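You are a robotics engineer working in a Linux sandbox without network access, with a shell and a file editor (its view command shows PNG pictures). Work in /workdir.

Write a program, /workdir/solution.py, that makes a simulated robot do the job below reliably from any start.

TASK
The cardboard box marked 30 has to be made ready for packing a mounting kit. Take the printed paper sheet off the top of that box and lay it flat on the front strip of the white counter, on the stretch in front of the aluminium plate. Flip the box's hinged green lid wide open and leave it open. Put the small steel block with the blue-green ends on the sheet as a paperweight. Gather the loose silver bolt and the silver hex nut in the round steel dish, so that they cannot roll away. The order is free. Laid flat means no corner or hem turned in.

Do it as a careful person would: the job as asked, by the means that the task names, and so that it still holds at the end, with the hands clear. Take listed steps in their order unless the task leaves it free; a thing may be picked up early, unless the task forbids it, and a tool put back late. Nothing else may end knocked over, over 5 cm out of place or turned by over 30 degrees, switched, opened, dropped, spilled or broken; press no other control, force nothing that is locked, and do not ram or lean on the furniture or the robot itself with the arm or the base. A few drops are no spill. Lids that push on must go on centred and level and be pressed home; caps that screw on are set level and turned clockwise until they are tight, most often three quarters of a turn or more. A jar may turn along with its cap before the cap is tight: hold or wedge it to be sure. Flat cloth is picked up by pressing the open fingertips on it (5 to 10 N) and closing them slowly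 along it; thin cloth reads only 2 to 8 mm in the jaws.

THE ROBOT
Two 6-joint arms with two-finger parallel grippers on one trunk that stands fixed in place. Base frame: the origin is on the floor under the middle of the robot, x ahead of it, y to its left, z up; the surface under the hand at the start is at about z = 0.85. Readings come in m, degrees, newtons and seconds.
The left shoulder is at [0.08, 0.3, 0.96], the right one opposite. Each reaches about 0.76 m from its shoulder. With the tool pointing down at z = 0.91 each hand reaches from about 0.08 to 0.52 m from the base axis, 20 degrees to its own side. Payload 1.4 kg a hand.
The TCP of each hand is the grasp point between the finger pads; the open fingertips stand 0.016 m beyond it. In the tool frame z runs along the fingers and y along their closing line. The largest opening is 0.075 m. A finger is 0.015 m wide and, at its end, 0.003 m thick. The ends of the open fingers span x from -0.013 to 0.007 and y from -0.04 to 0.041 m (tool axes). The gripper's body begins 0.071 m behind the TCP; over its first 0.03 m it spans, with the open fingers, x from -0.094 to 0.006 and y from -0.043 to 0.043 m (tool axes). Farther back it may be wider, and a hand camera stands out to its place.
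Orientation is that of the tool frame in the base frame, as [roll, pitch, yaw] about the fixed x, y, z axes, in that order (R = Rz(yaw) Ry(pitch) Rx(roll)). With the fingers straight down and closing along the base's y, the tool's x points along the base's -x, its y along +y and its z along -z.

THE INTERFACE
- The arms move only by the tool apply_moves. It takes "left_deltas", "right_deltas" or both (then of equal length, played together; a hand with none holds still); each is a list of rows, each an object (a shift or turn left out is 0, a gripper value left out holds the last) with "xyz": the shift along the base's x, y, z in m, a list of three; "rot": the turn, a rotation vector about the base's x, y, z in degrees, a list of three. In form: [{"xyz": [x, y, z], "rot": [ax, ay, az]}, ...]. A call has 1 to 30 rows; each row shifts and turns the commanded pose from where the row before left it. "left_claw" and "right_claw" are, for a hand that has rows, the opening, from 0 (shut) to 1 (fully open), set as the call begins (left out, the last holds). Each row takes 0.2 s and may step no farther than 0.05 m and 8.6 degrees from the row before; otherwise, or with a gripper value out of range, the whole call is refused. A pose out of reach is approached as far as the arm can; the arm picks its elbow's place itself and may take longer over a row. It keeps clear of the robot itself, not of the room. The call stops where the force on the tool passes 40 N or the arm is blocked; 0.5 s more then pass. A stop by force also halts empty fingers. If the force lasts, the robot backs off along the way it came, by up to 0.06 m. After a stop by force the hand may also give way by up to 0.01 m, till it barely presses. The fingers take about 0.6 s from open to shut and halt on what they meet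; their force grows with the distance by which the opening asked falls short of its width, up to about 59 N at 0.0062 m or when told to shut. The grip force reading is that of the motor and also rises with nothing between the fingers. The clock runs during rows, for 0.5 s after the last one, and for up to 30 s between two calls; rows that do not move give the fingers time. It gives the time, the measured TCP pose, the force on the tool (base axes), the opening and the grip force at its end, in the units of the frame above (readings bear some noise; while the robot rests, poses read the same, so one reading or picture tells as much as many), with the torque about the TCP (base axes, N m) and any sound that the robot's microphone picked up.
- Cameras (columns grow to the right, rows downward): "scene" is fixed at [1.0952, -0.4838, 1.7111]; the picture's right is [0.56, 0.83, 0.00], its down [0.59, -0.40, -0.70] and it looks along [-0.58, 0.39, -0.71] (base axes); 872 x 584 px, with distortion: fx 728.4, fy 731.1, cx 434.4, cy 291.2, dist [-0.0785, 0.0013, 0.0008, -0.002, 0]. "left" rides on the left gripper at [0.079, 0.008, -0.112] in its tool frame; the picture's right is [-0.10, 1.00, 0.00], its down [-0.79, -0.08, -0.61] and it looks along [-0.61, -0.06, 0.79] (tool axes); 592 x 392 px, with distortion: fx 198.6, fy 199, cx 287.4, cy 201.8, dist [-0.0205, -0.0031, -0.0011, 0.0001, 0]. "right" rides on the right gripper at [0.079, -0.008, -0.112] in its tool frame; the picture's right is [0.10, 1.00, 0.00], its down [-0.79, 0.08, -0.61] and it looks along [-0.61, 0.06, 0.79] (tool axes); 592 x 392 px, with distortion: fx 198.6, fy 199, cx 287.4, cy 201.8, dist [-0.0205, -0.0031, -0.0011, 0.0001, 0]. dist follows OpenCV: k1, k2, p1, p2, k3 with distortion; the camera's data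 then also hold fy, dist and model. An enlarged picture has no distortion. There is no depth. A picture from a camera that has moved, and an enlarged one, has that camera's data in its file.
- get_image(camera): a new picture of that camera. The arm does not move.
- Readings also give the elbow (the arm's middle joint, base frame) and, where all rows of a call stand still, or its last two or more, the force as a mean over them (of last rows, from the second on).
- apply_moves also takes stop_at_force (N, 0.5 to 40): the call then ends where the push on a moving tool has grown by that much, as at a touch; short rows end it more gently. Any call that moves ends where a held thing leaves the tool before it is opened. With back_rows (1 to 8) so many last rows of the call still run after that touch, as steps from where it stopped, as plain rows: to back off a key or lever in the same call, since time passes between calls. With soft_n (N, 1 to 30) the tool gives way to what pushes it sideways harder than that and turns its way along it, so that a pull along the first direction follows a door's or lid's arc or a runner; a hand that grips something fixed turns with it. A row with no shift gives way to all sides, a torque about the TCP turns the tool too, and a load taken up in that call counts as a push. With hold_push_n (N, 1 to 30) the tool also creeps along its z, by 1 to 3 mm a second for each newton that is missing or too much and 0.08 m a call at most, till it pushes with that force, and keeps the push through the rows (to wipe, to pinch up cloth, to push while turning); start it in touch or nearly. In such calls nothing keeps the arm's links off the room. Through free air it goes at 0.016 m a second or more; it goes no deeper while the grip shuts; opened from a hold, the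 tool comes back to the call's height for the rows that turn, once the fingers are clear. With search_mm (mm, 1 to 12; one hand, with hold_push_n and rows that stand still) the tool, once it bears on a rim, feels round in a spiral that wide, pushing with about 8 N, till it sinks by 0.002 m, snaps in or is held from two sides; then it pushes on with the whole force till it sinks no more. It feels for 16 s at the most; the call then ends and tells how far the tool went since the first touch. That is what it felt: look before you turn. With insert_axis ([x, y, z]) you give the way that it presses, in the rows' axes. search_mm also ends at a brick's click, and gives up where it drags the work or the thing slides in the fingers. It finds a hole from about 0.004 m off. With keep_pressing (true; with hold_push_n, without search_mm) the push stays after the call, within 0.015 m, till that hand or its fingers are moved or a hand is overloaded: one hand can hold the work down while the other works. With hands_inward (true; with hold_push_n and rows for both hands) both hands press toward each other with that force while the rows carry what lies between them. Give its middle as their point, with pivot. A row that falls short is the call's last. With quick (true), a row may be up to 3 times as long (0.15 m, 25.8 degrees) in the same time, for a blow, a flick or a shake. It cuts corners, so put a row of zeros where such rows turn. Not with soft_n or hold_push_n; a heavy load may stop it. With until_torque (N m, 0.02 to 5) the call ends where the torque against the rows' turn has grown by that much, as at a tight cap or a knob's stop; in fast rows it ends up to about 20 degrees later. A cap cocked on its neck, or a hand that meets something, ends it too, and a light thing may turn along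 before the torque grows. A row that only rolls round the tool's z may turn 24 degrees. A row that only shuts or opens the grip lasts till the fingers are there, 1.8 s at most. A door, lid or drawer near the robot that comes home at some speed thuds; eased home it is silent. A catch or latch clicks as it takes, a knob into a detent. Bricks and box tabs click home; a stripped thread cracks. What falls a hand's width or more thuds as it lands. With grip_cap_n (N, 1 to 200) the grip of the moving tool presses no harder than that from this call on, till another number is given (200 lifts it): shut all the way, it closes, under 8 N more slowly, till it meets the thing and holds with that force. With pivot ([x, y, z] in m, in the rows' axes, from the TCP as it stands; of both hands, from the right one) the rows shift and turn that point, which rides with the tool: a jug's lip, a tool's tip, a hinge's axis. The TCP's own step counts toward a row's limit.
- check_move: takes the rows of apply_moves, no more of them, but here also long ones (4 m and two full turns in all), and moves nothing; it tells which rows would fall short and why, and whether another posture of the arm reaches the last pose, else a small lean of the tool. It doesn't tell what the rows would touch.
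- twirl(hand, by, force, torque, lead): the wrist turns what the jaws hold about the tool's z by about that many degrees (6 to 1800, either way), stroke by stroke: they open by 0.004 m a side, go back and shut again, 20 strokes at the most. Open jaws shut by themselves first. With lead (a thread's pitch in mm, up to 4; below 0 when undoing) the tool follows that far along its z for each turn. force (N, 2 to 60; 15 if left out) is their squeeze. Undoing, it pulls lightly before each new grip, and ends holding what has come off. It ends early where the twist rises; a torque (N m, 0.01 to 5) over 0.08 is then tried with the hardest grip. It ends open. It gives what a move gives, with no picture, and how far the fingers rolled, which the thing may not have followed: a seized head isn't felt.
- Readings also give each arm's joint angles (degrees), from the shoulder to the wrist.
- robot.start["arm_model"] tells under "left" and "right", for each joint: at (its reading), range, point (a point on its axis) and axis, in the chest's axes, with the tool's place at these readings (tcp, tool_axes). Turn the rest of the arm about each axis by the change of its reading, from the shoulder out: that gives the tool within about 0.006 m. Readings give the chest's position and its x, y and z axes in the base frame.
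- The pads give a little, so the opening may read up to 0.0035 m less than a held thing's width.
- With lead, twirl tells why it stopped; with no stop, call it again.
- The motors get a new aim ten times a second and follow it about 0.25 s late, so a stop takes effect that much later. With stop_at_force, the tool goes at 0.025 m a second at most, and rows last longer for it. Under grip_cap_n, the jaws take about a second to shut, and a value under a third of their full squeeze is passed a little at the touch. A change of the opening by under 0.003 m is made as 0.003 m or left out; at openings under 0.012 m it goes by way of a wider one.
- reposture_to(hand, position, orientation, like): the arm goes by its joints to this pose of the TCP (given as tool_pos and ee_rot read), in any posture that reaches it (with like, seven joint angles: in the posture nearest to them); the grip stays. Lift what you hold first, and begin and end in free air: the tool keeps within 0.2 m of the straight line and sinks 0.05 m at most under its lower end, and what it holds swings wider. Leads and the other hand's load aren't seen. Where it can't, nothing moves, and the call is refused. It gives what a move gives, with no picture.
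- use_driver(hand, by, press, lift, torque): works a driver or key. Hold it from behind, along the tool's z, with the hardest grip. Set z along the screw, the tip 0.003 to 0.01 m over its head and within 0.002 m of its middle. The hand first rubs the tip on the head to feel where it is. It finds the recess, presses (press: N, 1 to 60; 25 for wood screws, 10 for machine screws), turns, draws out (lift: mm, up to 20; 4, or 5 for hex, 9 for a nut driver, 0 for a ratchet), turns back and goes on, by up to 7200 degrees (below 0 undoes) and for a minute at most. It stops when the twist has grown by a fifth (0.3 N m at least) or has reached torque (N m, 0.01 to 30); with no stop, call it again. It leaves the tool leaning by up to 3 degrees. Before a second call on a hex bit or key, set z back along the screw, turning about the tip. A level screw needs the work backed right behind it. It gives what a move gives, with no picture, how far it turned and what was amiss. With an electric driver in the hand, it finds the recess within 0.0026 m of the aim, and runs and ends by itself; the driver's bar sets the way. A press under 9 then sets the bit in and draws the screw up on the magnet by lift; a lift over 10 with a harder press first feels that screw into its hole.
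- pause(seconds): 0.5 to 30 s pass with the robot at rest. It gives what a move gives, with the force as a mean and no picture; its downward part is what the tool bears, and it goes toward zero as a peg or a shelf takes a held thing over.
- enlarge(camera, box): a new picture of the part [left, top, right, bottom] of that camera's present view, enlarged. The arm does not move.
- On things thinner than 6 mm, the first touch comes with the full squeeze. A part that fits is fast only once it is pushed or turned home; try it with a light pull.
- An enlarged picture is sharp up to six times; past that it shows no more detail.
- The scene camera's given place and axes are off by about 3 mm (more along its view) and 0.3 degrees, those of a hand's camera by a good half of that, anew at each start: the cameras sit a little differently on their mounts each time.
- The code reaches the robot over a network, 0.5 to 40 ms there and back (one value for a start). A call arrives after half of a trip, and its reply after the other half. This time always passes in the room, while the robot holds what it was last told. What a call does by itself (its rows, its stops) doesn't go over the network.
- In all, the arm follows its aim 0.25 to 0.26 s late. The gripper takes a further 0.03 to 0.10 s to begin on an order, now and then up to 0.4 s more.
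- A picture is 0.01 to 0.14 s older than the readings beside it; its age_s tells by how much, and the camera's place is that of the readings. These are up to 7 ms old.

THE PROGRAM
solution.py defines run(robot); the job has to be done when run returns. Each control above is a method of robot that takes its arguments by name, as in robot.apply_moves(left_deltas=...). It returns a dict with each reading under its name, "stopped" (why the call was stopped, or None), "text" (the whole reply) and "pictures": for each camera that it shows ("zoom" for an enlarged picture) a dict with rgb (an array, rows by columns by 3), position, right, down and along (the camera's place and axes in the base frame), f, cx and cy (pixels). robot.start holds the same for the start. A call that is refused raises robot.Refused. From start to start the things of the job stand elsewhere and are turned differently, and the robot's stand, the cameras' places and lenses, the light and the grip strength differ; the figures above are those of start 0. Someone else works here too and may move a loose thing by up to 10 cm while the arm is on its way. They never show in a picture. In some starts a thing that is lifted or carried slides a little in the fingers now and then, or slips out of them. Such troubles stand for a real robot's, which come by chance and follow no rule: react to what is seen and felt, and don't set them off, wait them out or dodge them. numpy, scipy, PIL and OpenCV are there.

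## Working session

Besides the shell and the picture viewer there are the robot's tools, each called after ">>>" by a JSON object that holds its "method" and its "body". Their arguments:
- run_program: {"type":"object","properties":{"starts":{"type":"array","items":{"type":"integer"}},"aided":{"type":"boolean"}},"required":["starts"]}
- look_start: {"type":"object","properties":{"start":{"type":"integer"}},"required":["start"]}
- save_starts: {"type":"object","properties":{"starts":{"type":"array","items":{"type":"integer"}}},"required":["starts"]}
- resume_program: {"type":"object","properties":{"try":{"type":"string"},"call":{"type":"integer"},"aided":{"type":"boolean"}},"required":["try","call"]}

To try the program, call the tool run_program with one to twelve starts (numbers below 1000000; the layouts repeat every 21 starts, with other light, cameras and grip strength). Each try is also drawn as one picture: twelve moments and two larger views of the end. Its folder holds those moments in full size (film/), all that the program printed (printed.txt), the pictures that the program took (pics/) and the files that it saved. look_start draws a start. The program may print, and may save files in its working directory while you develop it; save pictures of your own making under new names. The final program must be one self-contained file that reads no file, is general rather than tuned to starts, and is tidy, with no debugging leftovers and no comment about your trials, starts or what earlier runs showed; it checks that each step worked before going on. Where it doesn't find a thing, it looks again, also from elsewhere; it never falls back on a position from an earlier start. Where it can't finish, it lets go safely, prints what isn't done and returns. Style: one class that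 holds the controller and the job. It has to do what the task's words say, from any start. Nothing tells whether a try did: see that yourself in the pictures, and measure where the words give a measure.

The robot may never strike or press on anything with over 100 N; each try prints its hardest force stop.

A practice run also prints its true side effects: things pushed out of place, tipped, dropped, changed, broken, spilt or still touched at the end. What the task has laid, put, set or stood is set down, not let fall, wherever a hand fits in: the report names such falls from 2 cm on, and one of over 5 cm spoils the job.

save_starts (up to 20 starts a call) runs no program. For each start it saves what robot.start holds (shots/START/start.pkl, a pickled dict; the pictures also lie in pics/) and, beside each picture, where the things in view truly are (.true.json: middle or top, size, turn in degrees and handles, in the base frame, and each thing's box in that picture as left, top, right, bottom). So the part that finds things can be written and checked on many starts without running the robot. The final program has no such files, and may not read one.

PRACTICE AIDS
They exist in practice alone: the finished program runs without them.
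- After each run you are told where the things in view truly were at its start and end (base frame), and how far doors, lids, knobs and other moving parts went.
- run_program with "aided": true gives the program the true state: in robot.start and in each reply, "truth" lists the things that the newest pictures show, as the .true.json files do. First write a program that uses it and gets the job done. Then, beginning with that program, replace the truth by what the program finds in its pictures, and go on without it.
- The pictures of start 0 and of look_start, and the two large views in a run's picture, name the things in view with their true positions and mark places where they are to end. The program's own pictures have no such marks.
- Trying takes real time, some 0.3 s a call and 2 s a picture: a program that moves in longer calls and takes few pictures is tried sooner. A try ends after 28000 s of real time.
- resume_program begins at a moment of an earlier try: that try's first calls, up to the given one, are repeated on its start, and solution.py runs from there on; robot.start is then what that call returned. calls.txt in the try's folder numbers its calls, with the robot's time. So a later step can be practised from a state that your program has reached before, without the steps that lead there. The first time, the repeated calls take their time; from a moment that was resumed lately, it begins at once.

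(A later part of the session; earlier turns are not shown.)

```bash
cd /workdir; sed -n 800,1180p job.py
```

```text
        self.check_hold(hand)
        return hand

    def check_hold(self, hand):
        kind = self.held[hand]
        if self.now[hand + "_opening"] < (0.5 * PARTS[kind].width if kind in PARTS else 0.0004):
            raise RuntimeError(f"the {kind} is not between the fingers")

    def carry(self, hand, goals, height):
        """Take the held part to height above the best of the goals; return the pose in which it is to be set down."""
        costs, drops = self.plan_drops(hand, self.held[hand], self.aim[hand][None], goals, (0, 5, 10, 15))
        if costs[0] == np.inf:
            raise RuntimeError(f"the place for the {self.held[hand]} is out of reach")
        self.travel(hand, moved(drops[0], height * UP))
        self.check_hold(hand)
        return drops[0]

    def set_down(self, hand, drop):
        """Lower the held part until it rests and, if that is at the right height, let it go; tell whether it was."""
        height = (self.pose(hand) - drop)[2, 3]
        self.track(hand, moved(drop, np.outer(np.linspace(max(height - 0.008, 0.02), 0.015, 3), UP)), 0.012)
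        self.touch(hand, 0.05)
        self.check_hold(hand)
        if (self.pose(hand) - drop)[2, 3] > 0.018:
            self.nudge(hand, 0.03 * UP)
            return False
        kind, pose = self.held[hand], self.pose(hand)
        ground = outside(drop, np.vstack(fingers(PARTS[kind].width)))[:, 2].min()
        self.things[kind] = frame([*outside(pose, PINCH)[:2], ground], turn(UP, heading(pose) + self.skew))
        self.relax(hand)
        self.release(hand)
        self.nudge(hand, 0.05 * UP)
        return True

    def relocate(self, kind, goals):
        """Move a part to the best of some goals on the counter."""
        hand = self.pick(kind, goals)
        if not self.set_down(hand, self.carry(hand, goals, 0.03)):
            raise RuntimeError(f"something is in the {kind}'s way")
        self.withdraw()

    def free_places(self, kind, *wishes):
        """Goals on the front strip that leave room for the hand, the cheaper the nearer they are to a wished place."""
        offsets = lattice(np.arange(-0.06, 0.061, 0.03), np.arange(-0.09, 0.091, 0.03))
        places = np.vstack([np.column_stack([wish + offsets, np.full(len(offsets), COUNTER)]) for wish in wishes])
        crowded = self.relief(places[:, None] + np.vstack([radius * CIRCLE for radius in (0.025, 0.05, 0.07)]), [kind])
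        near_edge = inside(self.bench, places)[:, 0] < STRETCH[0, 0] + 0.06
        costs = np.tile(200 * np.linalg.norm(offsets, axis=1), len(wishes)) + 5000 * crowded.max(1) + 200 * near_edge
        return np.column_stack([places, costs])[np.argsort(costs)[:8]]

    # --- bolt and nut

    def in_dish(self, kind):
        """Whether a part has been seen to rest on the dish's floor."""
        return kind in self.things and self.things[kind][2, 3] > DISH_FLOOR - 0.005

    def stowed(self, kind):
        self.find("dish")
        if not self.in_dish(kind):
            self.find(kind)
        return self.in_dish(kind)

    def stow(self, kind):
        def goals():
            offsets = np.vstack([[0, 0, 0], 0.016 * CIRCLE[::3], *[0.024 * CIRCLE[::3]] * (kind == "nut")])
            places = [*self.things["dish"][:2, 3], DISH_FLOOR] + offsets
            return np.column_stack([places, 600 * np.linalg.norm(offsets, axis=1)])

        hand = self.pick(kind, goals())
        for _ in range(5):
            drop = self.carry(hand, goals(), RIM - DISH_FLOOR + CLEAR)
            before = self.things["dish"]
            if kind == "bolt":
                # To one side, which leaves the nut room near the middle.
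                sides = moved(drop, np.outer([-0.016, 0.016], turn(UP, heading(drop))[:, 1]))
                drop = min(sides, key=partial(apart, before))
            if not self.sight(hand, "dish", 0.13, 0.37):
                self.withdraw()
                self.find("dish")
                continue
            rise = (RIM - self.things["dish"][2, 3]) * UP
            self.correct(hand, rise)
            self.things["dish"] = moved(self.things["dish"], rise)
            shift = (self.things["dish"] - before)[:3, 3] * [1, 1, 0]
            if np.linalg.norm(shift) < 0.02 and self.set_down(hand, moved(drop, shift)):
                break
        else:
            raise RuntimeError(f"the {kind} does not go into the dish")
        if not self.sight(hand, kind, 0.04, 0.37):
            del self.things[kind]
            self.lost.add(kind)

    # --- sheet

    def box_hand(self):
        return "left" if self.things["box"][1, 3] > 0 else "right"

    def at_box(self, hand, place, pitch, anchor=TIP, yaw=10):
        """The pose, with one finger above the other, that puts a point of the tool at a place of the box's frame."""
        return self.things["box"] @ frame(np.array(place), attitude(-yaw * SIDE[hand], pitch, 90 * SIDE[hand]), anchor)

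    def over_box(self):
        """The pose from which a hand sees both the front and the top of the box."""
        return self.at_box(self.box_hand(), [-0.1, 0, 0.05], 42)

    def sheet_on_box(self):
        return "sheet" in self.things and self.things["sheet"][2, 3] > BOX_TOP - 0.01

    def jut(self, sheets):
        """How far sheets at these poses stick out of the stretch in front of the plate, in depth and sideways."""
        corners = inside(self.bench, spread(sheets, SHEET_CORNERS))[..., :2]
        return np.maximum(STRETCH[0] - corners, corners - STRETCH[1]).max(-2)

    def on_sheet(self, kind, margin=0.0):
        limits = [SHEET_DEPTH / 2 - margin, SHEET_WIDTH / 2 - margin, 0.02]
        return kind in self.things and np.all(np.abs(inside(self.things["sheet"], self.things[kind][:3, 3])) < limits)

    def sheet_laid(self):
        sheet = self.find("sheet")
        return not self.sheet_on_box() and np.all(self.jut(sheet) < [0.004, 0.045])

    def sheet_places(self, yaws, skip=()):
        """Poses for the sheet on the counter, and their costs: low where it is free and well in front of the plate."""
        x, y, yaw = lattice(np.arange(-0.3, -0.175, 0.01), np.arange(-0.15, 0.051, 0.01), yaws).T
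        sheets = self.bench @ frame(np.column_stack([x, y, 0 * x + COUNTER - BOX_TOP]), turn(UP, yaw))
        covered = spread(sheets, lattice(np.linspace(-0.06, 0.12, 16), np.linspace(-0.088, 0.088, 16), [0]))
        crowded = self.relief(covered, ["box", *skip]).max(1)
        return sheets, (20000 * crowded + np.maximum(0, self.jut(sheets) + [0.018, 0.012]) @ [4000, 1000]
                        + 150 * np.hypot(x + 0.22, y + 0.025))

    def plan_layout(self, hand):
        """The cost, the tool's pose and the sheet's pose for laying the sheet down, held as it now lies on the box."""
        skew = heading(self.things["sheet"]) - heading(self.things["box"])
        sheets, costs = self.sheet_places(skew + np.arange(-14, 15, 7))
        plans = []
        for index in np.argsort(costs)[:150]:
            spin = heading(sheets[index]) - heading(self.things["sheet"])
            for pitch, height, bend in ((63, 0.022, 0), (55, 0.026, 4), (47, 0.032, 8)):
                axes = turn(UP, spin) @ self.at_box(hand, [0, 0, 0], pitch)[:3, :3]
                tips = outside(sheets[index], [BITE - SHEET_DEPTH / 2, 0, height])
                plans.append((costs[index] + bend + 0.15 * abs(spin), frame(tips, axes, TIP), sheets[index]))
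        costs, poses, sheets = map(np.array, zip(*plans))
        costs += self.rate(hand, [poses, moved(poses, -0.04 * AHEAD)], 0.02)
        return costs.min(), poses[costs.argmin()], sheets[costs.argmin()]

    def sheet_edge(self):
        """The middle of the sheet's front edge, in the box's frame."""
        return inside(self.things["box"], outside(self.things["sheet"], [-SHEET_DEPTH / 2, 0, 0]))

    def overhang(self, hand):
        """Look at the sheet on the box and return how far its edge juts out in front."""
        if not (self.sight(hand, "sheet", 0.04) and self.sheet_on_box()):
            raise RuntimeError("the sheet is not where it was")
        return -BOX_DEPTH / 2 - self.sheet_edge()[0]

    def press(self, hand, depth, back):
        """Lower the hand on to what is under it, and lean on that a little; back is the way toward the robot."""
        self.touch(hand, depth, 0.15 * back)
        self.nudge(hand, max(0, 0.018 - (self.pose(hand) - self.aim[hand])[2, 3]) * (0.5 * back - UP), 0.004)

    def stroke(self, hand, length, pitch):
        """With the lower finger before the box's front, press the upper finger's pad on the sheet and draw it back."""
        box, opening = self.things["box"], 0.057 / np.sin(np.radians(pitch))
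        pad, back = TIP + opening / 2 * SIDE[hand] * LEFT, -box[:3, 0]
        lane, deepest = inside(box, self.things["sheet"][:3, 3])[1], opening * np.cos(np.radians(pitch)) - 0.007

        def above(depth, height):
            return self.at_box(hand, [depth - BOX_DEPTH / 2, lane, height], pitch, pad)

        def reach():
            return inside(box, outside(self.pose(hand), pad))[0] + BOX_DEPTH / 2

        self.follow(hand, [above(-0.025, 0.05), above(-0.025, 0.02)], opening=opening)
        self.track(hand, [above(0.012, 0.018), above(deepest, 0.012)])
        self.press(hand, 0.03, back)
        end = max(reach() - length, 0.008)
        for _ in range(8):
            if reach() > end + 0.003:
                self.nudge(hand, 0.005 * back, 0.003)
        self.relax(hand, 0.005)
        self.nudge(hand, 0.022 * UP)
        self.follow(hand, [above(-0.03, 0.03), above(-0.03, 0.06)])

    def slide_sheet(self, hand):
        """Stroke the sheet forward on the box until its edge can be gripped; the flatter, the more strokes it takes."""
        lookout = self.over_box()
        self.travel(hand, lookout, FULL)
        try:
            self.align(hand)
        except RuntimeError:
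            # A sheet that already juts out hides the box's front from above.
            self.follow(hand, [self.at_box(hand, [-0.13, 0, 0.04], 50), self.at_box(hand, [-0.13, 0, 0.005], 78)])
            self.align(hand)
            self.follow(hand, [self.at_box(hand, [-0.13, 0, 0.05], 50), lookout])
        for pitch in (57, 57, 59, 61, 63, 65, 65):
            missing = OVERHANG - self.overhang(hand)
            if missing < 0.007:
                return
            self.stroke(hand, missing, pitch)
            self.follow(hand, [lookout])
        raise RuntimeError("the sheet does not slide")

    def shift_sheet(self):
        """Drag a sheet that lies on the counter to its place, with both fingertips pressed on it."""
        sheet = self.things["sheet"]
        skew = wrap(heading(sheet) - heading(self.bench), 180)
        twist = np.clip(-skew, -25, 25)
        places, costs = self.sheet_places([skew + twist], ["block"] if self.on_sheet("block") else [])
        shift = (places[np.argmin(costs + [200 * apart(place, sheet) for place in places])] - sheet)[:3, 3] * [1, 1, 0]
        x, y, pitch, yaw = lattice((0, -0.035, 0.035), (0, -0.04, 0.04), range(12, 56, 6), (0, -15, 15)).T
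        spots, plans = outside(sheet, np.column_stack([x, y, 0 * x])), []
        for hand in HANDS:
            starts = frame(spots, attitude(self.bearing(hand, spots) + yaw, pitch), TIP)
            costs = self.rate(hand, [moved(starts, 0.05 * UP), starts, moved(starts, shift, turn(UP, twist))], 0.06)
            costs += 300 * np.hypot(x, y) + 0.3 * pitch + 0.2 * np.abs(yaw)
            plans.append((costs.min(), hand, starts[costs.argmin()]))
        cost, hand, start = min(plans, key=lambda plan: plan[0])
        if cost == np.inf:
            raise RuntimeError("the sheet lies out of reach")
        self.travel(hand, moved(start, 0.05 * UP), 0.06)
        self.follow(hand, [moved(start, 0.02 * UP)])
        self.press(hand, 0.05, turn(UP, heading(start))[:, 0])
        end = self.pose(hand)[:3, 3] + shift
        for spin in turn(UP, twist * np.array([0.7, 0.3, 0])):
            self.follow(hand, [moved(self.aim[hand], (end - self.pose(hand)[:3, 3]) * [0.9, 0.9, 0], spin)], 0.005)
        self.relax(hand, 0.005)
        self.nudge(hand, 0.04 * UP)

    def grip_sheet(self, hand):
        """Take the jutting edge of the sheet between the fingers and draw the sheet off the box."""
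        def by_edge(depth, height, pitch=78):
            x, y, _ = self.sheet_edge()
            return self.at_box(hand, [x + depth, y, height], pitch)

        self.follow(hand, [by_edge(-0.035, 0.04, 50), by_edge(-0.03, 0.005)])
        self.grip(hand, 0.04)
        self.align(hand)
        # Gripped below the lid's level, the sheet would take a crease.
        way_in = [by_edge(-0.018, 0), by_edge(-0.008, 0), by_edge(0.006, 0.002), by_edge(BITE, 0.004)]
        self.track(hand, way_in, 0.008)
        self.held[hand] = "sheet"
        self.grip(hand, 0)
        self.check_hold(hand)
        return [by_edge(0.01, 0.014), by_edge(-0.05, 0.008), by_edge(-0.09, -0.012, 68)]

    def clear_stretch(self):
        """Move the block aside if it leaves the sheet no good place."""
        with suppress(RuntimeError):
            self.find("block")
        self.withdraw()
        hindrance = self.sheet_places([0])[1].min() - self.sheet_places([0], ["block"])[1].min()
        if hindrance > 30 and not self.on_sheet("block"):
            asides = outside(self.bench, [[-0.24, -0.25, 0], [-0.24, 0.2, 0]])[:, :2]
            self.relocate("block", self.free_places("block", *asides))

    def lay_sheet(self):
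        self.clear_stretch()
        if not self.sheet_on_box():
            return self.shift_sheet()
        if apart(self.things["sheet"], self.things["box"]) > 0.06:
            self.things["box"] = self.things["sheet"]
        hand = self.box_hand()
        self.slide_sheet(hand)
        way_out = self.grip_sheet(hand)
        _, layout, self.things["sheet"] = self.plan_layout(hand)
        self.follow(hand, way_out, 0.01)
        error = np.clip((self.things["box"] - self.bench)[:3, 3], -0.02, 0.02)
        self.track(hand, moved(layout, error + np.outer([0.016, 0.008, 0], UP + AHEAD)))
        self.check_hold(hand)
        del self.held[hand]
        loose = self.aim[hand] @ frame(0.011 * SIDE[hand] * LEFT)
        self.follow(hand, [loose] * 3, opening=0.022)
        steep = moved(loose, -0.01 * AHEAD, turn(loose[:3, 0] * SIDE[hand], 25))
        self.follow(hand, [steep, moved(steep, -0.035 * AHEAD)], 0.01)

    # --- lid

    def by_hinge(self, hand, angle, radius, pitch, lane=0.0):
        """The pose that puts the fingertips at an angle and a radius about the lid's hinge."""
        place = outside(hinged(np.eye(4), angle), [-radius, lane, 0])
        return self.at_box(hand, place, pitch, yaw=11 + angle / 18)

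    def see_lid(self, hand):
        """Look down at the box from in front of it and note how far its lid stands open."""
        self.follow(hand, [self.by_hinge(hand, 17, 0.16, 58)])
        self.align(hand)
        self.lid = lid_angle(self.look(hand, outside(self.things["box"], [0.02, 0, 0.03]), 0.2), self.things["box"])

    def catch_lid(self, hand):
        """Slide the fingertips up the box's front till they take the lid's edge along, and leave it ajar."""
        self.follow(hand, [self.by_hinge(hand, 1, 0.15, 80)])
        self.align(hand)
        approach = [self.by_hinge(hand, self.lid - 5, radius, 80) for radius in (0.137, 0.127, 0.118, 0.112)]
        self.track(hand, approach, 0.005)
        push, inward = min(0.006 + 0.002 * self.catches, 0.01), self.things["box"][:3, 0]
        self.catches += 1
        self.follow(hand, [moved(self.by_hinge(hand, angle, BOX_DEPTH, 80), (push + 0.0001 * angle) * inward)
                           for angle in np.linspace(self.lid - 6, 44, 14)], 0.003)
        self.follow(hand, [self.by_hinge(hand, 44, 0.14, 80), self.by_hinge(hand, 27, 0.165, 70)], 0.01)

    def sweep_lid(self, hand):
        """Reach in under the lid's flap, push the lid over to its stop, and come back above the box."""
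        entry = min(self.lid - 10, 30) / 2
        self.track(hand, [self.by_hinge(hand, *stage, 85, 0.035) for stage in (
            (0.7 * entry, 0.15), (0.7 * entry, 0.135), (0.85 * entry, 0.115), (1.1 * entry, 0.085))])
        with suppress(RuntimeError):
            self.follow(hand, [self.by_hinge(hand, *stage, 0.035) for stage in (
                (25, 0.08, 85), (45, 0.075, 85), (70, 0.07, 85), (90, 0.058, 85), (105, 0.048, 82),
                (122, 0.039, 78), (138, 0.033, 74))], 0.008)
            self.track(hand, [self.by_hinge(hand, *stage, 0.035) for stage in ((147, 0.031, 71), (154, 0.03, 68))])
        self.follow(hand, [self.by_hinge(hand, 80, 0.045, 70, 0.035), self.by_hinge(hand, 30, 0.11, 62, 0.02)])

    def open_lid(self):
        if "sheet" not in self.things or self.sheet_on_box():
            raise RuntimeError("the sheet may still be on the lid")
        if self.lid < 5:
            self.sight("scene", "box", 0.11)
        hand = self.box_hand()
        self.travel(hand, self.by_hinge(hand, 20, 0.18, 55), 0)
        self.see_lid(hand)
        if self.lid < AJAR:
            self.catch_lid(hand)
            self.see_lid(hand)
        if self.lid < AJAR:
            raise RuntimeError("the fingertips did not catch the lid")
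        if self.lid < WIDE_OPEN:
            self.sweep_lid(hand)
            self.see_lid(hand)

    # --- block

    def sheet_weighted(self):
        self.find("sheet")
        self.find("block")
        return self.on_sheet("block", 0.03)

    def weight_sheet(self):
        if self.sheet_on_box():
            raise RuntimeError("the sheet is not on the counter")
        self.relocate("block", np.array([[*self.things["sheet"][:2, 3], COUNTER + 0.005, 0]]))

    # --- the whole job

    def achieve(self, done, act, tries):
        """Act, so many times at the most, until a fresh look shows that a step is done; tell whether it is."""
        for attempt in range(tries + 1):
            try:
                self.let_go()
                self.withdraw()
                if self.bench is None:
                    self.bench = self.things["sheet"] = self.find("box")
                if done():
                    return True
                if attempt < tries:
                    self.acts += 1
                    act()
            except (RuntimeError, self.robot.Refused) as trouble:
                print(f"Starting a step afresh: {trouble}.")
        return False

    def run(self):
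        """Go through the steps, and through them again until nothing more needs doing."""
        steps = [("the bolt is not in the dish", partial(self.stowed, "bolt"), partial(self.stow, "bolt")),
                 ("the nut is not in the dish", partial(self.stowed, "nut"), partial(self.stow, "nut")),
                 ("the sheet does not lie in front of the plate", self.sheet_laid, self.lay_sheet),
                 ("the lid is not wide open", lambda: self.lid >= WIDE_OPEN, self.open_lid),
                 ("the block is not on the sheet", self.sheet_weighted, self.weight_sheet)]
        for tries in TRIES:
            self.acts = 0
            undone = [complaint for complaint, done, act in steps if not self.achieve(done, act, tries)]
            if not self.acts:
                break
        with suppress(RuntimeError, self.robot.Refused):
            self.let_go()
            self.withdraw()
        print(f"Not done: {'; '.join(undone)}." if undone else "The job is done.")


def run(robot):
    Job(robot).run()
```

```bash
cd /workdir; cat solution.py; cat runs/060_start157/printed.txt; sed -n 236,252p runs/059_start157/calls.txt | cut -c1-260; ls runs/060_start157 runs/059_start157
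```

```text
def run(robot):
    def show(r): print(r['clock'],r['left_tool_pos'],r['left_opening'],r['left_finger_force'],[(t['centre'],t['yaw'],t['tilt']) for t in r['truth'] if 'sample' in t['name']])
    show(robot.start); w=robot.start['left_opening']
    for d in (-0.0025,0.0006,0.004,0.012):
        show(robot.apply_moves(left_deltas=[{"xyz":[0,0,0]}]*4,left_claw=(w+d)/0.075))
    show(robot.apply_moves(left_deltas=[{"xyz":[0,0,0.01]}]*5))
309.9 [0.4818, 0.1199, 0.8677] 0.0496 50.5 [([0.491, 0.108, 0.86], -136.0, 1)]
311.2 [0.482, 0.1199, 0.8677] 0.0496 21.9 [([0.491, 0.108, 0.86], -136.0, 1)]
312.6 [0.4821, 0.1199, 0.8679] 0.0503 3.6 [([0.496, 0.1, 0.86], -146.0, 179)]
313.9 [0.4821, 0.1201, 0.8678] 0.0534 0.0 [([0.496, 0.1, 0.86], -146.0, 180)]
315.4 [0.4819, 0.1199, 0.8678] 0.0615 0.0 [([0.496, 0.1, 0.86], -146.0, 180)]
316.9 [0.4772, 0.122, 0.9063] 0.0615 0.1 [([0.496, 0.1, 0.86], -146.0, 180)]
236 303.4 s apply_moves
237 304.1 s apply_moves
238 304.8 s apply_moves
239 305.6 s apply_moves
240 306.3 s apply_moves
241 307.0 s apply_moves
242 307.7 s apply_moves
243 308.5 s apply_moves
244 309.2 s apply_moves
245 309.9 s apply_moves
246 311.2 s apply_moves
247 312.6 s apply_moves
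248 313.9 s apply_moves
249 315.4 s apply_moves
250 317.1 s apply_moves
251 318.1 s apply_moves
252 319.0 s apply_moves
runs/059_start157:
calls.txt
film
film.png
log.txt
pics
printed.txt
solution.py
views.pkl

runs/060_start157:
calls.txt
film
film.png
printed.txt
solution.py
```

```bash
cd /workdir; cat devjob.py; cat sm.py; cat lg.sh
```

```text
import sys,pickle,time,os,traceback,json; sys.path.insert(0,'/workdir')
import job
from job import *
NAMES={'nut':'nut','bolt':'bolt','block':'small sample block','dish':'steel parts dish','sheet':'printed paper sheet','box':'white cardboard box','lid':'white cardboard box lid'}
def mm(v): return '['+' '.join(f'{x*1000:.0f}' for x in np.ravel(v))+']'
LIMIT=7
class Abort(Exception): pass
class Proxy:
    def __init__(s,r):
        s.r=r; s.Refused=r.Refused; s.T={}; s.n=0; s.pics=[]; s.start=r.start; s.resumed=r.start['clock']>0.3; s.fresh=None
        if s.resumed:
            n=os.getcwd().split('start')[-1]; s.start=pickle.load(open(f'/workdir/tmp/start{n}.pkl','rb'))
            s.fresh=r.pause(seconds=0.5)
        else:
            n=os.getcwd().split('start')[-1]; pickle.dump({k:v for k,v in r.start.items() if k!='truth'},open(f'/workdir/tmp/start{n}.pkl','wb'))
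        s.note(r.start)
    def note(s,rep):
        for t in rep.get('truth',[]): s.T[t['name']]=t
    def __getattr__(s,name):
        def f(**k):
            rep=getattr(s.r,name)(**k); s.n+=1; s.note(rep); s.last=rep; return rep
        return f
class Dev(Job):
    only=None
    def __init__(s,robot):
        s.f=open('log.txt','w'); s.views=[]; s.t0=time.time()
        super().__init__(Proxy(robot))
        if s.robot.fresh:
            s.now.update(s.robot.fresh); s.aim={h:s.pose(h) for h in HANDS}
    def log(s,*a,show=False):
        print(f'#{s.robot.n}',*a,file=s.f,flush=True)
        if show: print(f'#{s.robot.n}',*a)
    def true(s,kind): return s.robot.T.get(NAMES[kind])
    def follow(s,hand,poses,step=0.02,opening=None):
        who=[f.name for f in traceback.extract_stack()[-4:-1] if f.name not in('nudge','wrap','track')][-1]
        try: super().follow(hand,poses,step,opening)
        finally:
            p=s.pose(hand); s.log(' ',who,hand[0],'aim',mm(s.aim[hand][:3,3]),'at',' '.join(f'{x*1000:.1f}' for x in p[:3,3]),'rot',np.round(Rotation.from_matrix(p[:3,:3]@s.aim[hand][:3,:3].T).as_rotvec(degrees=True),1),'op %.1f'%(1000*s.now[hand+'_opening']),'F',np.round(s.now[hand+'_contact_force']).astype(int))
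    def look(s,camera,point,radius,screens=()):
        v=super().look(camera,point,radius,screens); pic=s.robot.last['pictures']['zoom']
        s.views.append(dict(n=s.robot.n,camera=camera,who=[f.name for f in traceback.extract_stack()[-5:-1]],jpg=cv2.imencode('.png',pic['rgb'])[1],projection=v.projection,hidden=np.packbits(np.isnan(v.grey)),point=point,radius=radius,
            truth={k:s.true(k) for k in NAMES},things=dict(s.things),pose=s.pose(camera) if camera in HANDS else None))
        return v
    def glimpse(s,camera,kind,centre,radius,expected=None):
        out=super().glimpse(camera,kind,centre,radius,expected); t=s.true(kind); s.views[-1].update(kind=kind,centre=centre,search=radius)
        s.log('glimpse',camera,kind,radius,'; '.join(f'{sc:.2f} {mm(p[:3,3])} {heading(p):.0f}' for sc,p in out[:3]),'| true',t and (mm(t['centre']),t.get('yaw')))
        return out
    def align(s,hand):
        old=job.fit; sc=[]
        def f(*a): r=old(*a); sc.insert(0,r[0]); return r
        job.fit=f
        try: super().align(hand)
        finally:
            job.fit=old; t=s.true('box'); l=s.true('lid')
            s.log('align',hand,'%.2f'%sc[0],'dz',mm(s.error[hand][2,3]),np.round(Rotation.from_matrix(s.error[hand][:3,:3]).as_rotvec(degrees=True),1),'box',mm(s.things['box'][:2,3]),'%.1f'%heading(s.things['box']),'| true',t and (mm(t['centre'][:2]),t['yaw']+90),l and l['now'])
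    def overhang(s,hand):
        o=super().overhang(hand); t=s.true('sheet'); s.log('overhang',mm(o),'yaw %.1f'%heading(s.things['sheet']),t and (mm(t['centre']),t.get('lies_open')),s.true('box') and mm(s.true('box')['centre'])); return o
    def plan_grasp(s,kind,goals):
        c,h,g=super().plan_grasp(kind,goals)
        if c<np.inf: s.log('grasp',kind,h,mm(g[:3,3]),'tilt %.0f lean %.0f yaw %.0f cost %.0f'%(np.degrees(np.arccos(-g[2,2])),np.degrees(np.arcsin(g[2,1])),heading(g),c))
        return c,h,g
    def achieve(s,done,act,tries):
        name=getattr(act,'__name__',None) or act.args[0]
        if s.only and name not in s.only: return True
        ok=super().achieve(done,act,tries); s.log('STEP',name,ok,'t=%.0f real=%.0f'%(s.now['clock'],time.time()-s.t0),show=not ok); return ok
    def finish(s):
        pickle.dump(s.views,open('views.pkl','wb'))
def main(robot,cls=Dev,only=None):
    d=cls(robot); d.only=only
    cnt=[0]
    def pr(*a):
        d.log(*a,show=True); cnt[0]+=a[0].startswith('Starting')
        if cnt[0]>=LIMIT or time.time()-d.t0>1500: raise Abort()
    job.print=pr
    real=job.lid_angle
    def lid(view,box):
        t=d.true('lid'); 
        try: a=real(view,box)
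        except NotImplementedError: a=t['now']
        d.log('lid',a,'true',t and (t['now'],mm(t['pivot']))); return a
    job.lid_angle=lid
    try: d.run()
    except Abort: print('dev abort')
    finally: d.finish()
import sys,glob,re,os
for d in sorted(glob.glob(f'/workdir/runs/{sys.argv[1]}*')):
    if not os.path.exists(d+'/log.txt'): continue
    L=open(d+'/log.txt').read().splitlines(); o=[os.path.basename(d)]
    for l in L:
        w=l.split()
        if len(w)<2: continue
        if w[1]=='grasp': o.append(f'{w[0]} {w[2]}:{w[3][0]} t{w[8]}')
        elif w[1]=='glimpse' and w[2]!='scene': o.append(w[5][1:] if w[5]!='|' else '-')
        elif w[1]=='overhang': o.append('oh'+w[2][1:-1]+'/'+w[4].split('.')[0])
        elif w[1]=='align': o.append('al'+w[3][1:])
        elif w[1]=='lid': o.append(f'lid{w[2]}({w[4][1:-1]})')
        elif w[1]=='Starting': o.append('!!'+w[0]+' '+' '.join(w[5:]))
        elif w[1]=='STEP': o.append(('' if w[3]=='True' else 'FAILED ')+'|')
    print(' '.join(o),L[-1].split()[-1] if 'STEP' in L[-1] else '')
#!/bin/bash
# lg.sh run from to [pattern to drop]
awk -v a=$2 -v b=$3 '{n=substr($1,2)+0; if(n>=a&&n<=b)print}' runs/$1*/log.txt | grep -Ev "${4:-^$}" | sed 's/  */ /g'
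```

```bash
cd /workdir; cat > solution.py <<'EOF'
def run(robot):
    def show(r): print(r['clock'],r['left_tool_pos'],r['left_opening'],r['left_finger_force'],r['left_contact_force'],[(t['centre'],t['yaw'],t['tilt']) for t in r['truth'] if 'sample' in t['name']])
    show(robot.start); w=robot.start['left_opening']
    print([t for t in robot.start['truth'] if 'sample' in t['name'] or 'sheet' in t['name']])
    for d in (-0.0025,0.0012,0.004,0.012):
        show(robot.apply_moves(left_deltas=[{"xyz":[0,0,0]}]*4,left_claw=(w+d)/0.075))
    show(robot.apply_moves(left_deltas=[{"xyz":[0,0,0.01]}]*5))
EOF
./lg.sh 059_start157 205 252 | cut -c1-170
```

```text
#205 sweep_lid l aim [781 176 943] at 780.6 174.1 957.5 rot [-0.6 -0.9 0.1] op 0.0 F [-9 2 1]
#206 sweep_lid l aim [783 177 939] at 781.4 173.7 951.5 rot [-0.6 -0.6 -0. ] op 0.0 F [-14 2 1]
#207 sweep_lid l aim [785 179 926] at 783.8 175.3 940.1 rot [-0.9 -0.8 -0. ] op 0.0 F [-7 2 0]
#208 sweep_lid l aim [662 160 980] at 664.3 160.0 978.8 rot [-0.2 -0. -0.1] op 0.0 F [ 9 -3 -1]
#209 see_lid l aim [605 139 972] at 606.1 139.4 971.2 rot [-0.4 0.2 -0.1] op 0.0 F [ 6 -2 -1]
#210 align left 0.75 dz [13] [-0.3 -2. 0. ] box [715 138] 0.2 | true ('[707 144]', 2.0) 165.0
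#211 lid 165 true (165.0, '[762 145 918]')
#212 withdraw l aim [605 139 1000] at 604.3 139.8 993.0 rot [-0.1 0.9 -0.1] op 0.0 F [ 1 1 -3]
#213 withdraw l aim [594 139 1030] at 594.9 140.3 1024.3 rot [-0.1 0.8 -0. ] op 0.0 F [-1 1 -4]
#214 travel l aim [270 360 1030] at 272.4 360.4 1035.6 rot [ 0.3 -0.7 -0.2] op 0.0 F [3 0 1]
#214 STEP open_lid True t=276 real=574
#215 glimpse scene sheet 0.11 0.90 [479 119 851] -3; 0.48 [517 148 918] -3 | true ('[480 122 850]', None)
#216 glimpse scene block 0.03 0.69 [531 501 850] 88 | true ('[531 505 859]', -89.0)
#216 grasp block left [526 501 867] tilt 25 lean 0 yaw 178 cost 44
#217 travel l aim [526 501 937] at 519.9 497.5 936.8 rot [-0.2 1. 0.6] op 75.1 F [-4 -2 -1]
#218 straddle l aim [526 501 906] at 522.7 500.2 912.2 rot [0.2 0.2 0.5] op 75.1 F [1 0 2]
#219 glimpse left block 0.04 0.80 [530 500 850] 88; 0.21 [529 540 850] 88 | true ('[531 505 859]', -89.0)
#220 straddle l aim [525 500 875] at 522.6 500.3 882.4 rot [0.3 0.1 0.5] op 75.1 F [2 0 1]
#221 touch l aim [525 500 871] at 521.8 499.4 876.9 rot [0.2 0.2 0.5] op 75.1 F [0 0 2]
#222 touch l aim [525 500 867] at 522.9 499.7 872.8 rot [0.2 0.1 0.4] op 75.1 F [2 1 2]
#223 touch l aim [525 500 863] at 523.0 499.3 868.3 rot [0.3 0.1 0.4] op 75.1 F [5 2 2]
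#224 touch l aim [525 500 859] at 523.1 500.4 865.0 rot [ 0.3 -0. 0.5] op 75.1 F [0 0 3]
#225 touch l aim [525 500 855] at 523.2 500.3 864.8 rot [ 0.3 -0. 0.4] op 75.1 F [3 2 5]
#226 touch l aim [525 500 851] at 523.3 500.1 864.6 rot [ 0.2 -0.1 0.5] op 75.1 F [0 2 6]
#227 glimpse left block 0.03 0.68 [531 502 850] 88 | true ('[531 505 859]', -89.0)
#228 pick l aim [525 500 853] at 523.1 495.0 865.9 rot [-1.1 -0.3 0.2] op 57.1 F [2 2 7]
#229 pick l aim [523 495 871] at 523.2 494.2 866.4 rot [-0.3 -0.1 0.3] op 57.1 F [2 1 0]
#230 pick l aim [523 496 875] at 522.5 494.0 866.4 rot [-0.4 0.1 0.3] op 57.1 F [ 0 -1 -2]
#231 pick l aim [524 496 879] at 519.2 492.7 869.1 rot [-0.8 1. 0.3] op 57.1 F [ 0 0 -1]
#232 grip l aim [524 496 879] at 518.1 493.2 871.1 rot [-0.9 1.4 0.3] op 49.6 F [0 0 0]
#233 pick l aim [524 496 919] at 516.2 492.3 901.2 rot [-1.4 2.5 0.2] op 49.6 F [ 4 1 -4]
#234 travel l aim [476 123 902] at 468.5 125.7 892.3 rot [0.9 2.4 0.7] op 49.6 F [4 0 0]
#235 set_down l aim [476 123 892] at 468.2 125.8 886.1 rot [0.8 2.1 0.6] op 49.6 F [ 4 -1 -1]
#236 set_down l aim [482 121 894] at 474.0 123.2 892.5 rot [0.4 1.3 0.7] op 49.6 F [-6 2 -2]
#237 set_down l aim [483 122 890] at 474.7 123.3 888.4 rot [0.6 1.6 0.8] op 49.6 F [-1 1 -1]
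#238 touch l aim [483 122 886] at 476.8 122.7 886.1 rot [0.4 1.3 0.7] op 49.6 F [-1 0 1]
#239 touch l aim [483 122 882] at 477.5 121.6 881.9 rot [0.4 1.1 0.6] op 49.6 F [ 3 -1 1]
#240 touch l aim [483 122 878] at 476.7 122.3 879.0 rot [0.4 1.2 0.7] op 49.6 F [-1 -1 1]
#241 touch l aim [483 122 874] at 477.2 122.7 874.1 rot [0.4 1.2 0.7] op 49.6 F [0 0 1]
#242 touch l aim [483 122 870] at 477.7 122.6 870.4 rot [0.4 1.1 0.7] op 49.6 F [ 0 -1 1]
#243 touch l aim [483 122 866] at 479.7 122.0 870.0 rot [0.2 0.5 0.8] op 49.6 F [0 0 1]
#244 touch l aim [483 122 862] at 482.6 120.2 869.1 rot [-0.2 -0.3 0.7] op 49.6 F [0 1 3]
#245 relax l aim [483 120 869] at 481.9 119.8 869.8 rot [-0.1 -0.1 0.7] op 49.6 F [-2 2 0]
#246 grip l aim [483 120 869] at 482.1 119.8 869.8 rot [-0.1 -0.1 0.7] op 49.6 F [0 1 1]
#247 grip l aim [483 120 869] at 482.2 119.8 870.0 rot [-0.1 -0.2 0.7] op 50.3 F [1 0 0]
#248 grip l aim [483 120 869] at 482.2 120.0 869.9 rot [-0.1 -0.2 0.7] op 53.4 F [2 0 0]
#249 grip l aim [483 120 869] at 482.0 119.8 869.9 rot [-0.1 -0.2 0.7] op 61.5 F [1 0 0]
#250 set_down l aim [483 120 919] at 477.3 121.6 907.7 rot [0.5 1.4 0.7] op 61.5 F [ 0 1 -4]
#251 withdraw l aim [483 120 949] at 478.9 121.5 938.3 rot [0.4 1.3 0.7] op 61.5 F [ 4 -2 -2]
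#252 withdraw l aim [483 120 979] at 478.9 122.0 968.8 rot [0.4 1.3 0.7] op 61.5 F [ 4 -2 0]
```

>>> {"method": "resume_program", "body": {"try": "059_start157", "call": 245, "aided": true}}

```text
start 157: the program ran to its end; ended at 317 s after 5 calls; force stops 0; side effects: sample small tipped; picture: runs/061_start157/film.png
truly, at the start (base frame, m): printed paper sheet middle [0.695, 0.145, 0.918], its own corners [[0.641, 0.228, 0.918], [0.642, 0.063, 0.92], [0.749, 0.063, 0.918], [0.748, 0.228, 0.919]], 100% lying open; counter front strip top [0.455, 0.17, 0.85], turned -90.0 degrees; white cardboard box lid middle [0.691, 0.145, 0.916], turned to -0.0 degrees (shut 0.0, open 165.0); small sample block middle [0.531, 0.505, 0.859], turned -89.0 degrees; bolt middle [0.59, -0.051, 0.859], turned -47.0 degrees; parts dish top [0.407, -0.05, 0.864], turned -70.0 degrees; nut middle [0.497, 0.126, 0.854], turned -106.0 degrees; steel parts dish middle [0.407, -0.05, 0.871], turned -70.0 degrees; grey laptop network plug middle [0.645, -0.427, 0.862], turned 1.0 degrees; grey laptop ctrl key middle [0.672, -0.462, 0.873], slid to -0.0 (shut 0.0, open 0.002); dark laptop right key middle [0.721, 0.338, 0.868], slid to -0.0 (shut 0.0, open 0.002); dark laptop down key middle [0.72, 0.356, 0.868], slid to -0.0 (shut 0.0, open 0.002); dark laptop up key middle [0.72, 0.374, 0.868], slid to -0.0 (shut 0.0, open 0.002); grey laptop fn key middle [0.672, -0.482, 0.873], slid to -0.0 (shut 0.0, open 0.002); dark laptop left key middle [0.719, 0.392, 0.868], slid to -0.0 (shut 0.0, open 0.002); demo flyer middle [0.435, -0.63, 0.85], its own corners [[0.35, -0.727, 0.85], [0.498, -0.742, 0.85], [0.52, -0.533, 0.85], [0.372, -0.518, 0.85]], 100%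 lying open
truly, at the end (base frame, m): printed paper sheet middle [0.48, 0.122, 0.85], its own corners [[0.429, 0.206, 0.85], [0.424, 0.041, 0.852], [0.531, 0.038, 0.85], [0.536, 0.203, 0.851]], 100% lying open; counter front strip top [0.455, 0.17, 0.85], turned -90.0 degrees; white cardboard box lid middle [0.819, 0.147, 0.935], turned to 165.0 degrees (shut 0.0, open 165.0); small sample block middle [0.496, 0.1, 0.86], turned -146.0 degrees; bolt middle [0.428, -0.034, 0.873], turned -38.0 degrees; parts dish top [0.407, -0.05, 0.864], turned -70.0 degrees; nut middle [0.385, -0.053, 0.868], turned -134.0 degrees; steel parts dish middle [0.407, -0.05, 0.871], turned -70.0 degrees; large guide block middle [0.707, 0.144, 0.876], turned -86.0 degrees; white cardboard box middle [0.707, 0.144, 0.886], turned -88.0 degrees; dark laptop right key middle [0.721, 0.338, 0.868], slid to -0.0 (shut 0.0, open 0.002); dark laptop down key middle [0.72, 0.356, 0.868], slid to -0.0 (shut 0.0, open 0.002); suction tool middle [0.72, -0.092, 1.026], turned 87.0 degrees; dark laptop end key middle [0.74, 0.339, 0.868], slid to -0.0 (shut 0.0, open 0.002); dark laptop up key middle [0.72, 0.374, 0.868], slid to -0.0 (shut 0.0, open 0.002); dark laptop pgdn key middle [0.758, 0.339, 0.868], slid to -0.0 (shut 0.0, open 0.002)
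truly, parts that move: white cardboard box lid turns from 0 (shut) to 165 (open) degrees: -0 at the start, -0 to 165 on the way, 165 at the end; grey laptop ctrl key slides from 0 (shut) to 2 (open) mm: -0 at the start, -0 to -0 on the way, -0 at the end; dark laptop right key slides from 0 (shut) to 2 (open) mm: -0 at the start, -0 to -0 on the way, -0 at the end; dark laptop down key slides from 0 (shut) to 2 (open) mm: -0 at the start, -0 to -0 on the way, -0 at the end; dark laptop up key slides from 0 (shut) to 2 (open) mm: -0 at the start, -0 to -0 on the way, -0 at the end; grey laptop fn key slides from 0 (shut) to 2 (open) mm: -0 at the start, -0 to -0 on the way, -0 at the end; dark laptop left key slides from 0 (shut) to 2 (open) mm: -0 at the start, -0 to -0 on the way, -0 at the end; dark laptop end key slides from 0 (shut) to 2 (open) mm: -0 at the start, -0 to -0 on the way, -0 at the end
309.9 [0.4818, 0.1199, 0.8677] 0.0496 50.5 [-2.4, 1.4, 0.4] [([0.491, 0.108, 0.86], -136.0, 1)]
[{'name': 'printed paper sheet', 'centre': [0.482, 0.121, 0.85], 'corners': [[0.54, 0.201, 0.851], [0.433, 0.207, 0.85], [0.424, 0.042, 0.852], [0.531, 0.036, 0.85]], 'top_z': 0.852, 'own_corners': [[0.433, 0.207, 0.85], [0.424, 0.042, 0.852], [0.531, 0.036, 0.85], [0.54, 0.201, 0.851]], 'lies_open': 1.0}, {'name': 'small sample block', 'centre': [0.491, 0.108, 0.86], 'size': [0.05, 0.047, 0.019], 'yaw': -136.0, 'tilt': 1, 'foot_top_z': [0.85, 0.87]}]
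311.2 [0.482, 0.1199, 0.8677] 0.0496 21.9 [-0.4, 0.2, 0.3] [([0.491, 0.108, 0.86], -136.0, 1)]
312.6 [0.4819, 0.1198, 0.8677] 0.0507 0.1 [-0.3, 0.9, 0.1] [([0.496, 0.1, 0.86], -146.0, 180)]
313.9 [0.4816, 0.1201, 0.8676] 0.0537 0.0 [-0.2, 0.0, -0.5] [([0.496, 0.1, 0.86], -146.0, 180)]
315.4 [0.4813, 0.1204, 0.8674] 0.0615 0.1 [3.3, -0.6, -0.1] [([0.496, 0.1, 0.86], -146.0, 180)]
316.9 [0.4772, 0.1217, 0.9064] 0.0615 0.0 [-0.1, 0.7, -1.2] [([0.496, 0.1, 0.86], -146.0, 180)]
```

```bash
cd /workdir; cat > solution.py <<'EOF'
def run(robot):
    def show(r): print(r['clock'],r['left_tool_pos'],r['left_opening'],r['left_finger_force'],r['left_contact_force'],[(t['centre'],t['yaw'],t['tilt']) for t in r['truth'] if 'sample' in t['name']])
    show(robot.start); w=robot.start['left_opening']
    for d in (-0.0025,-0.0025,-0.0025,0.0006,0.004,0.012):
        show(robot.apply_moves(left_deltas=[{"xyz":[0,0,0]}]*4,left_claw=(w+d)/0.075))
    show(robot.apply_moves(left_deltas=[{"xyz":[0,0,0.01]}]*5))
EOF
```

```text
(no output)
```

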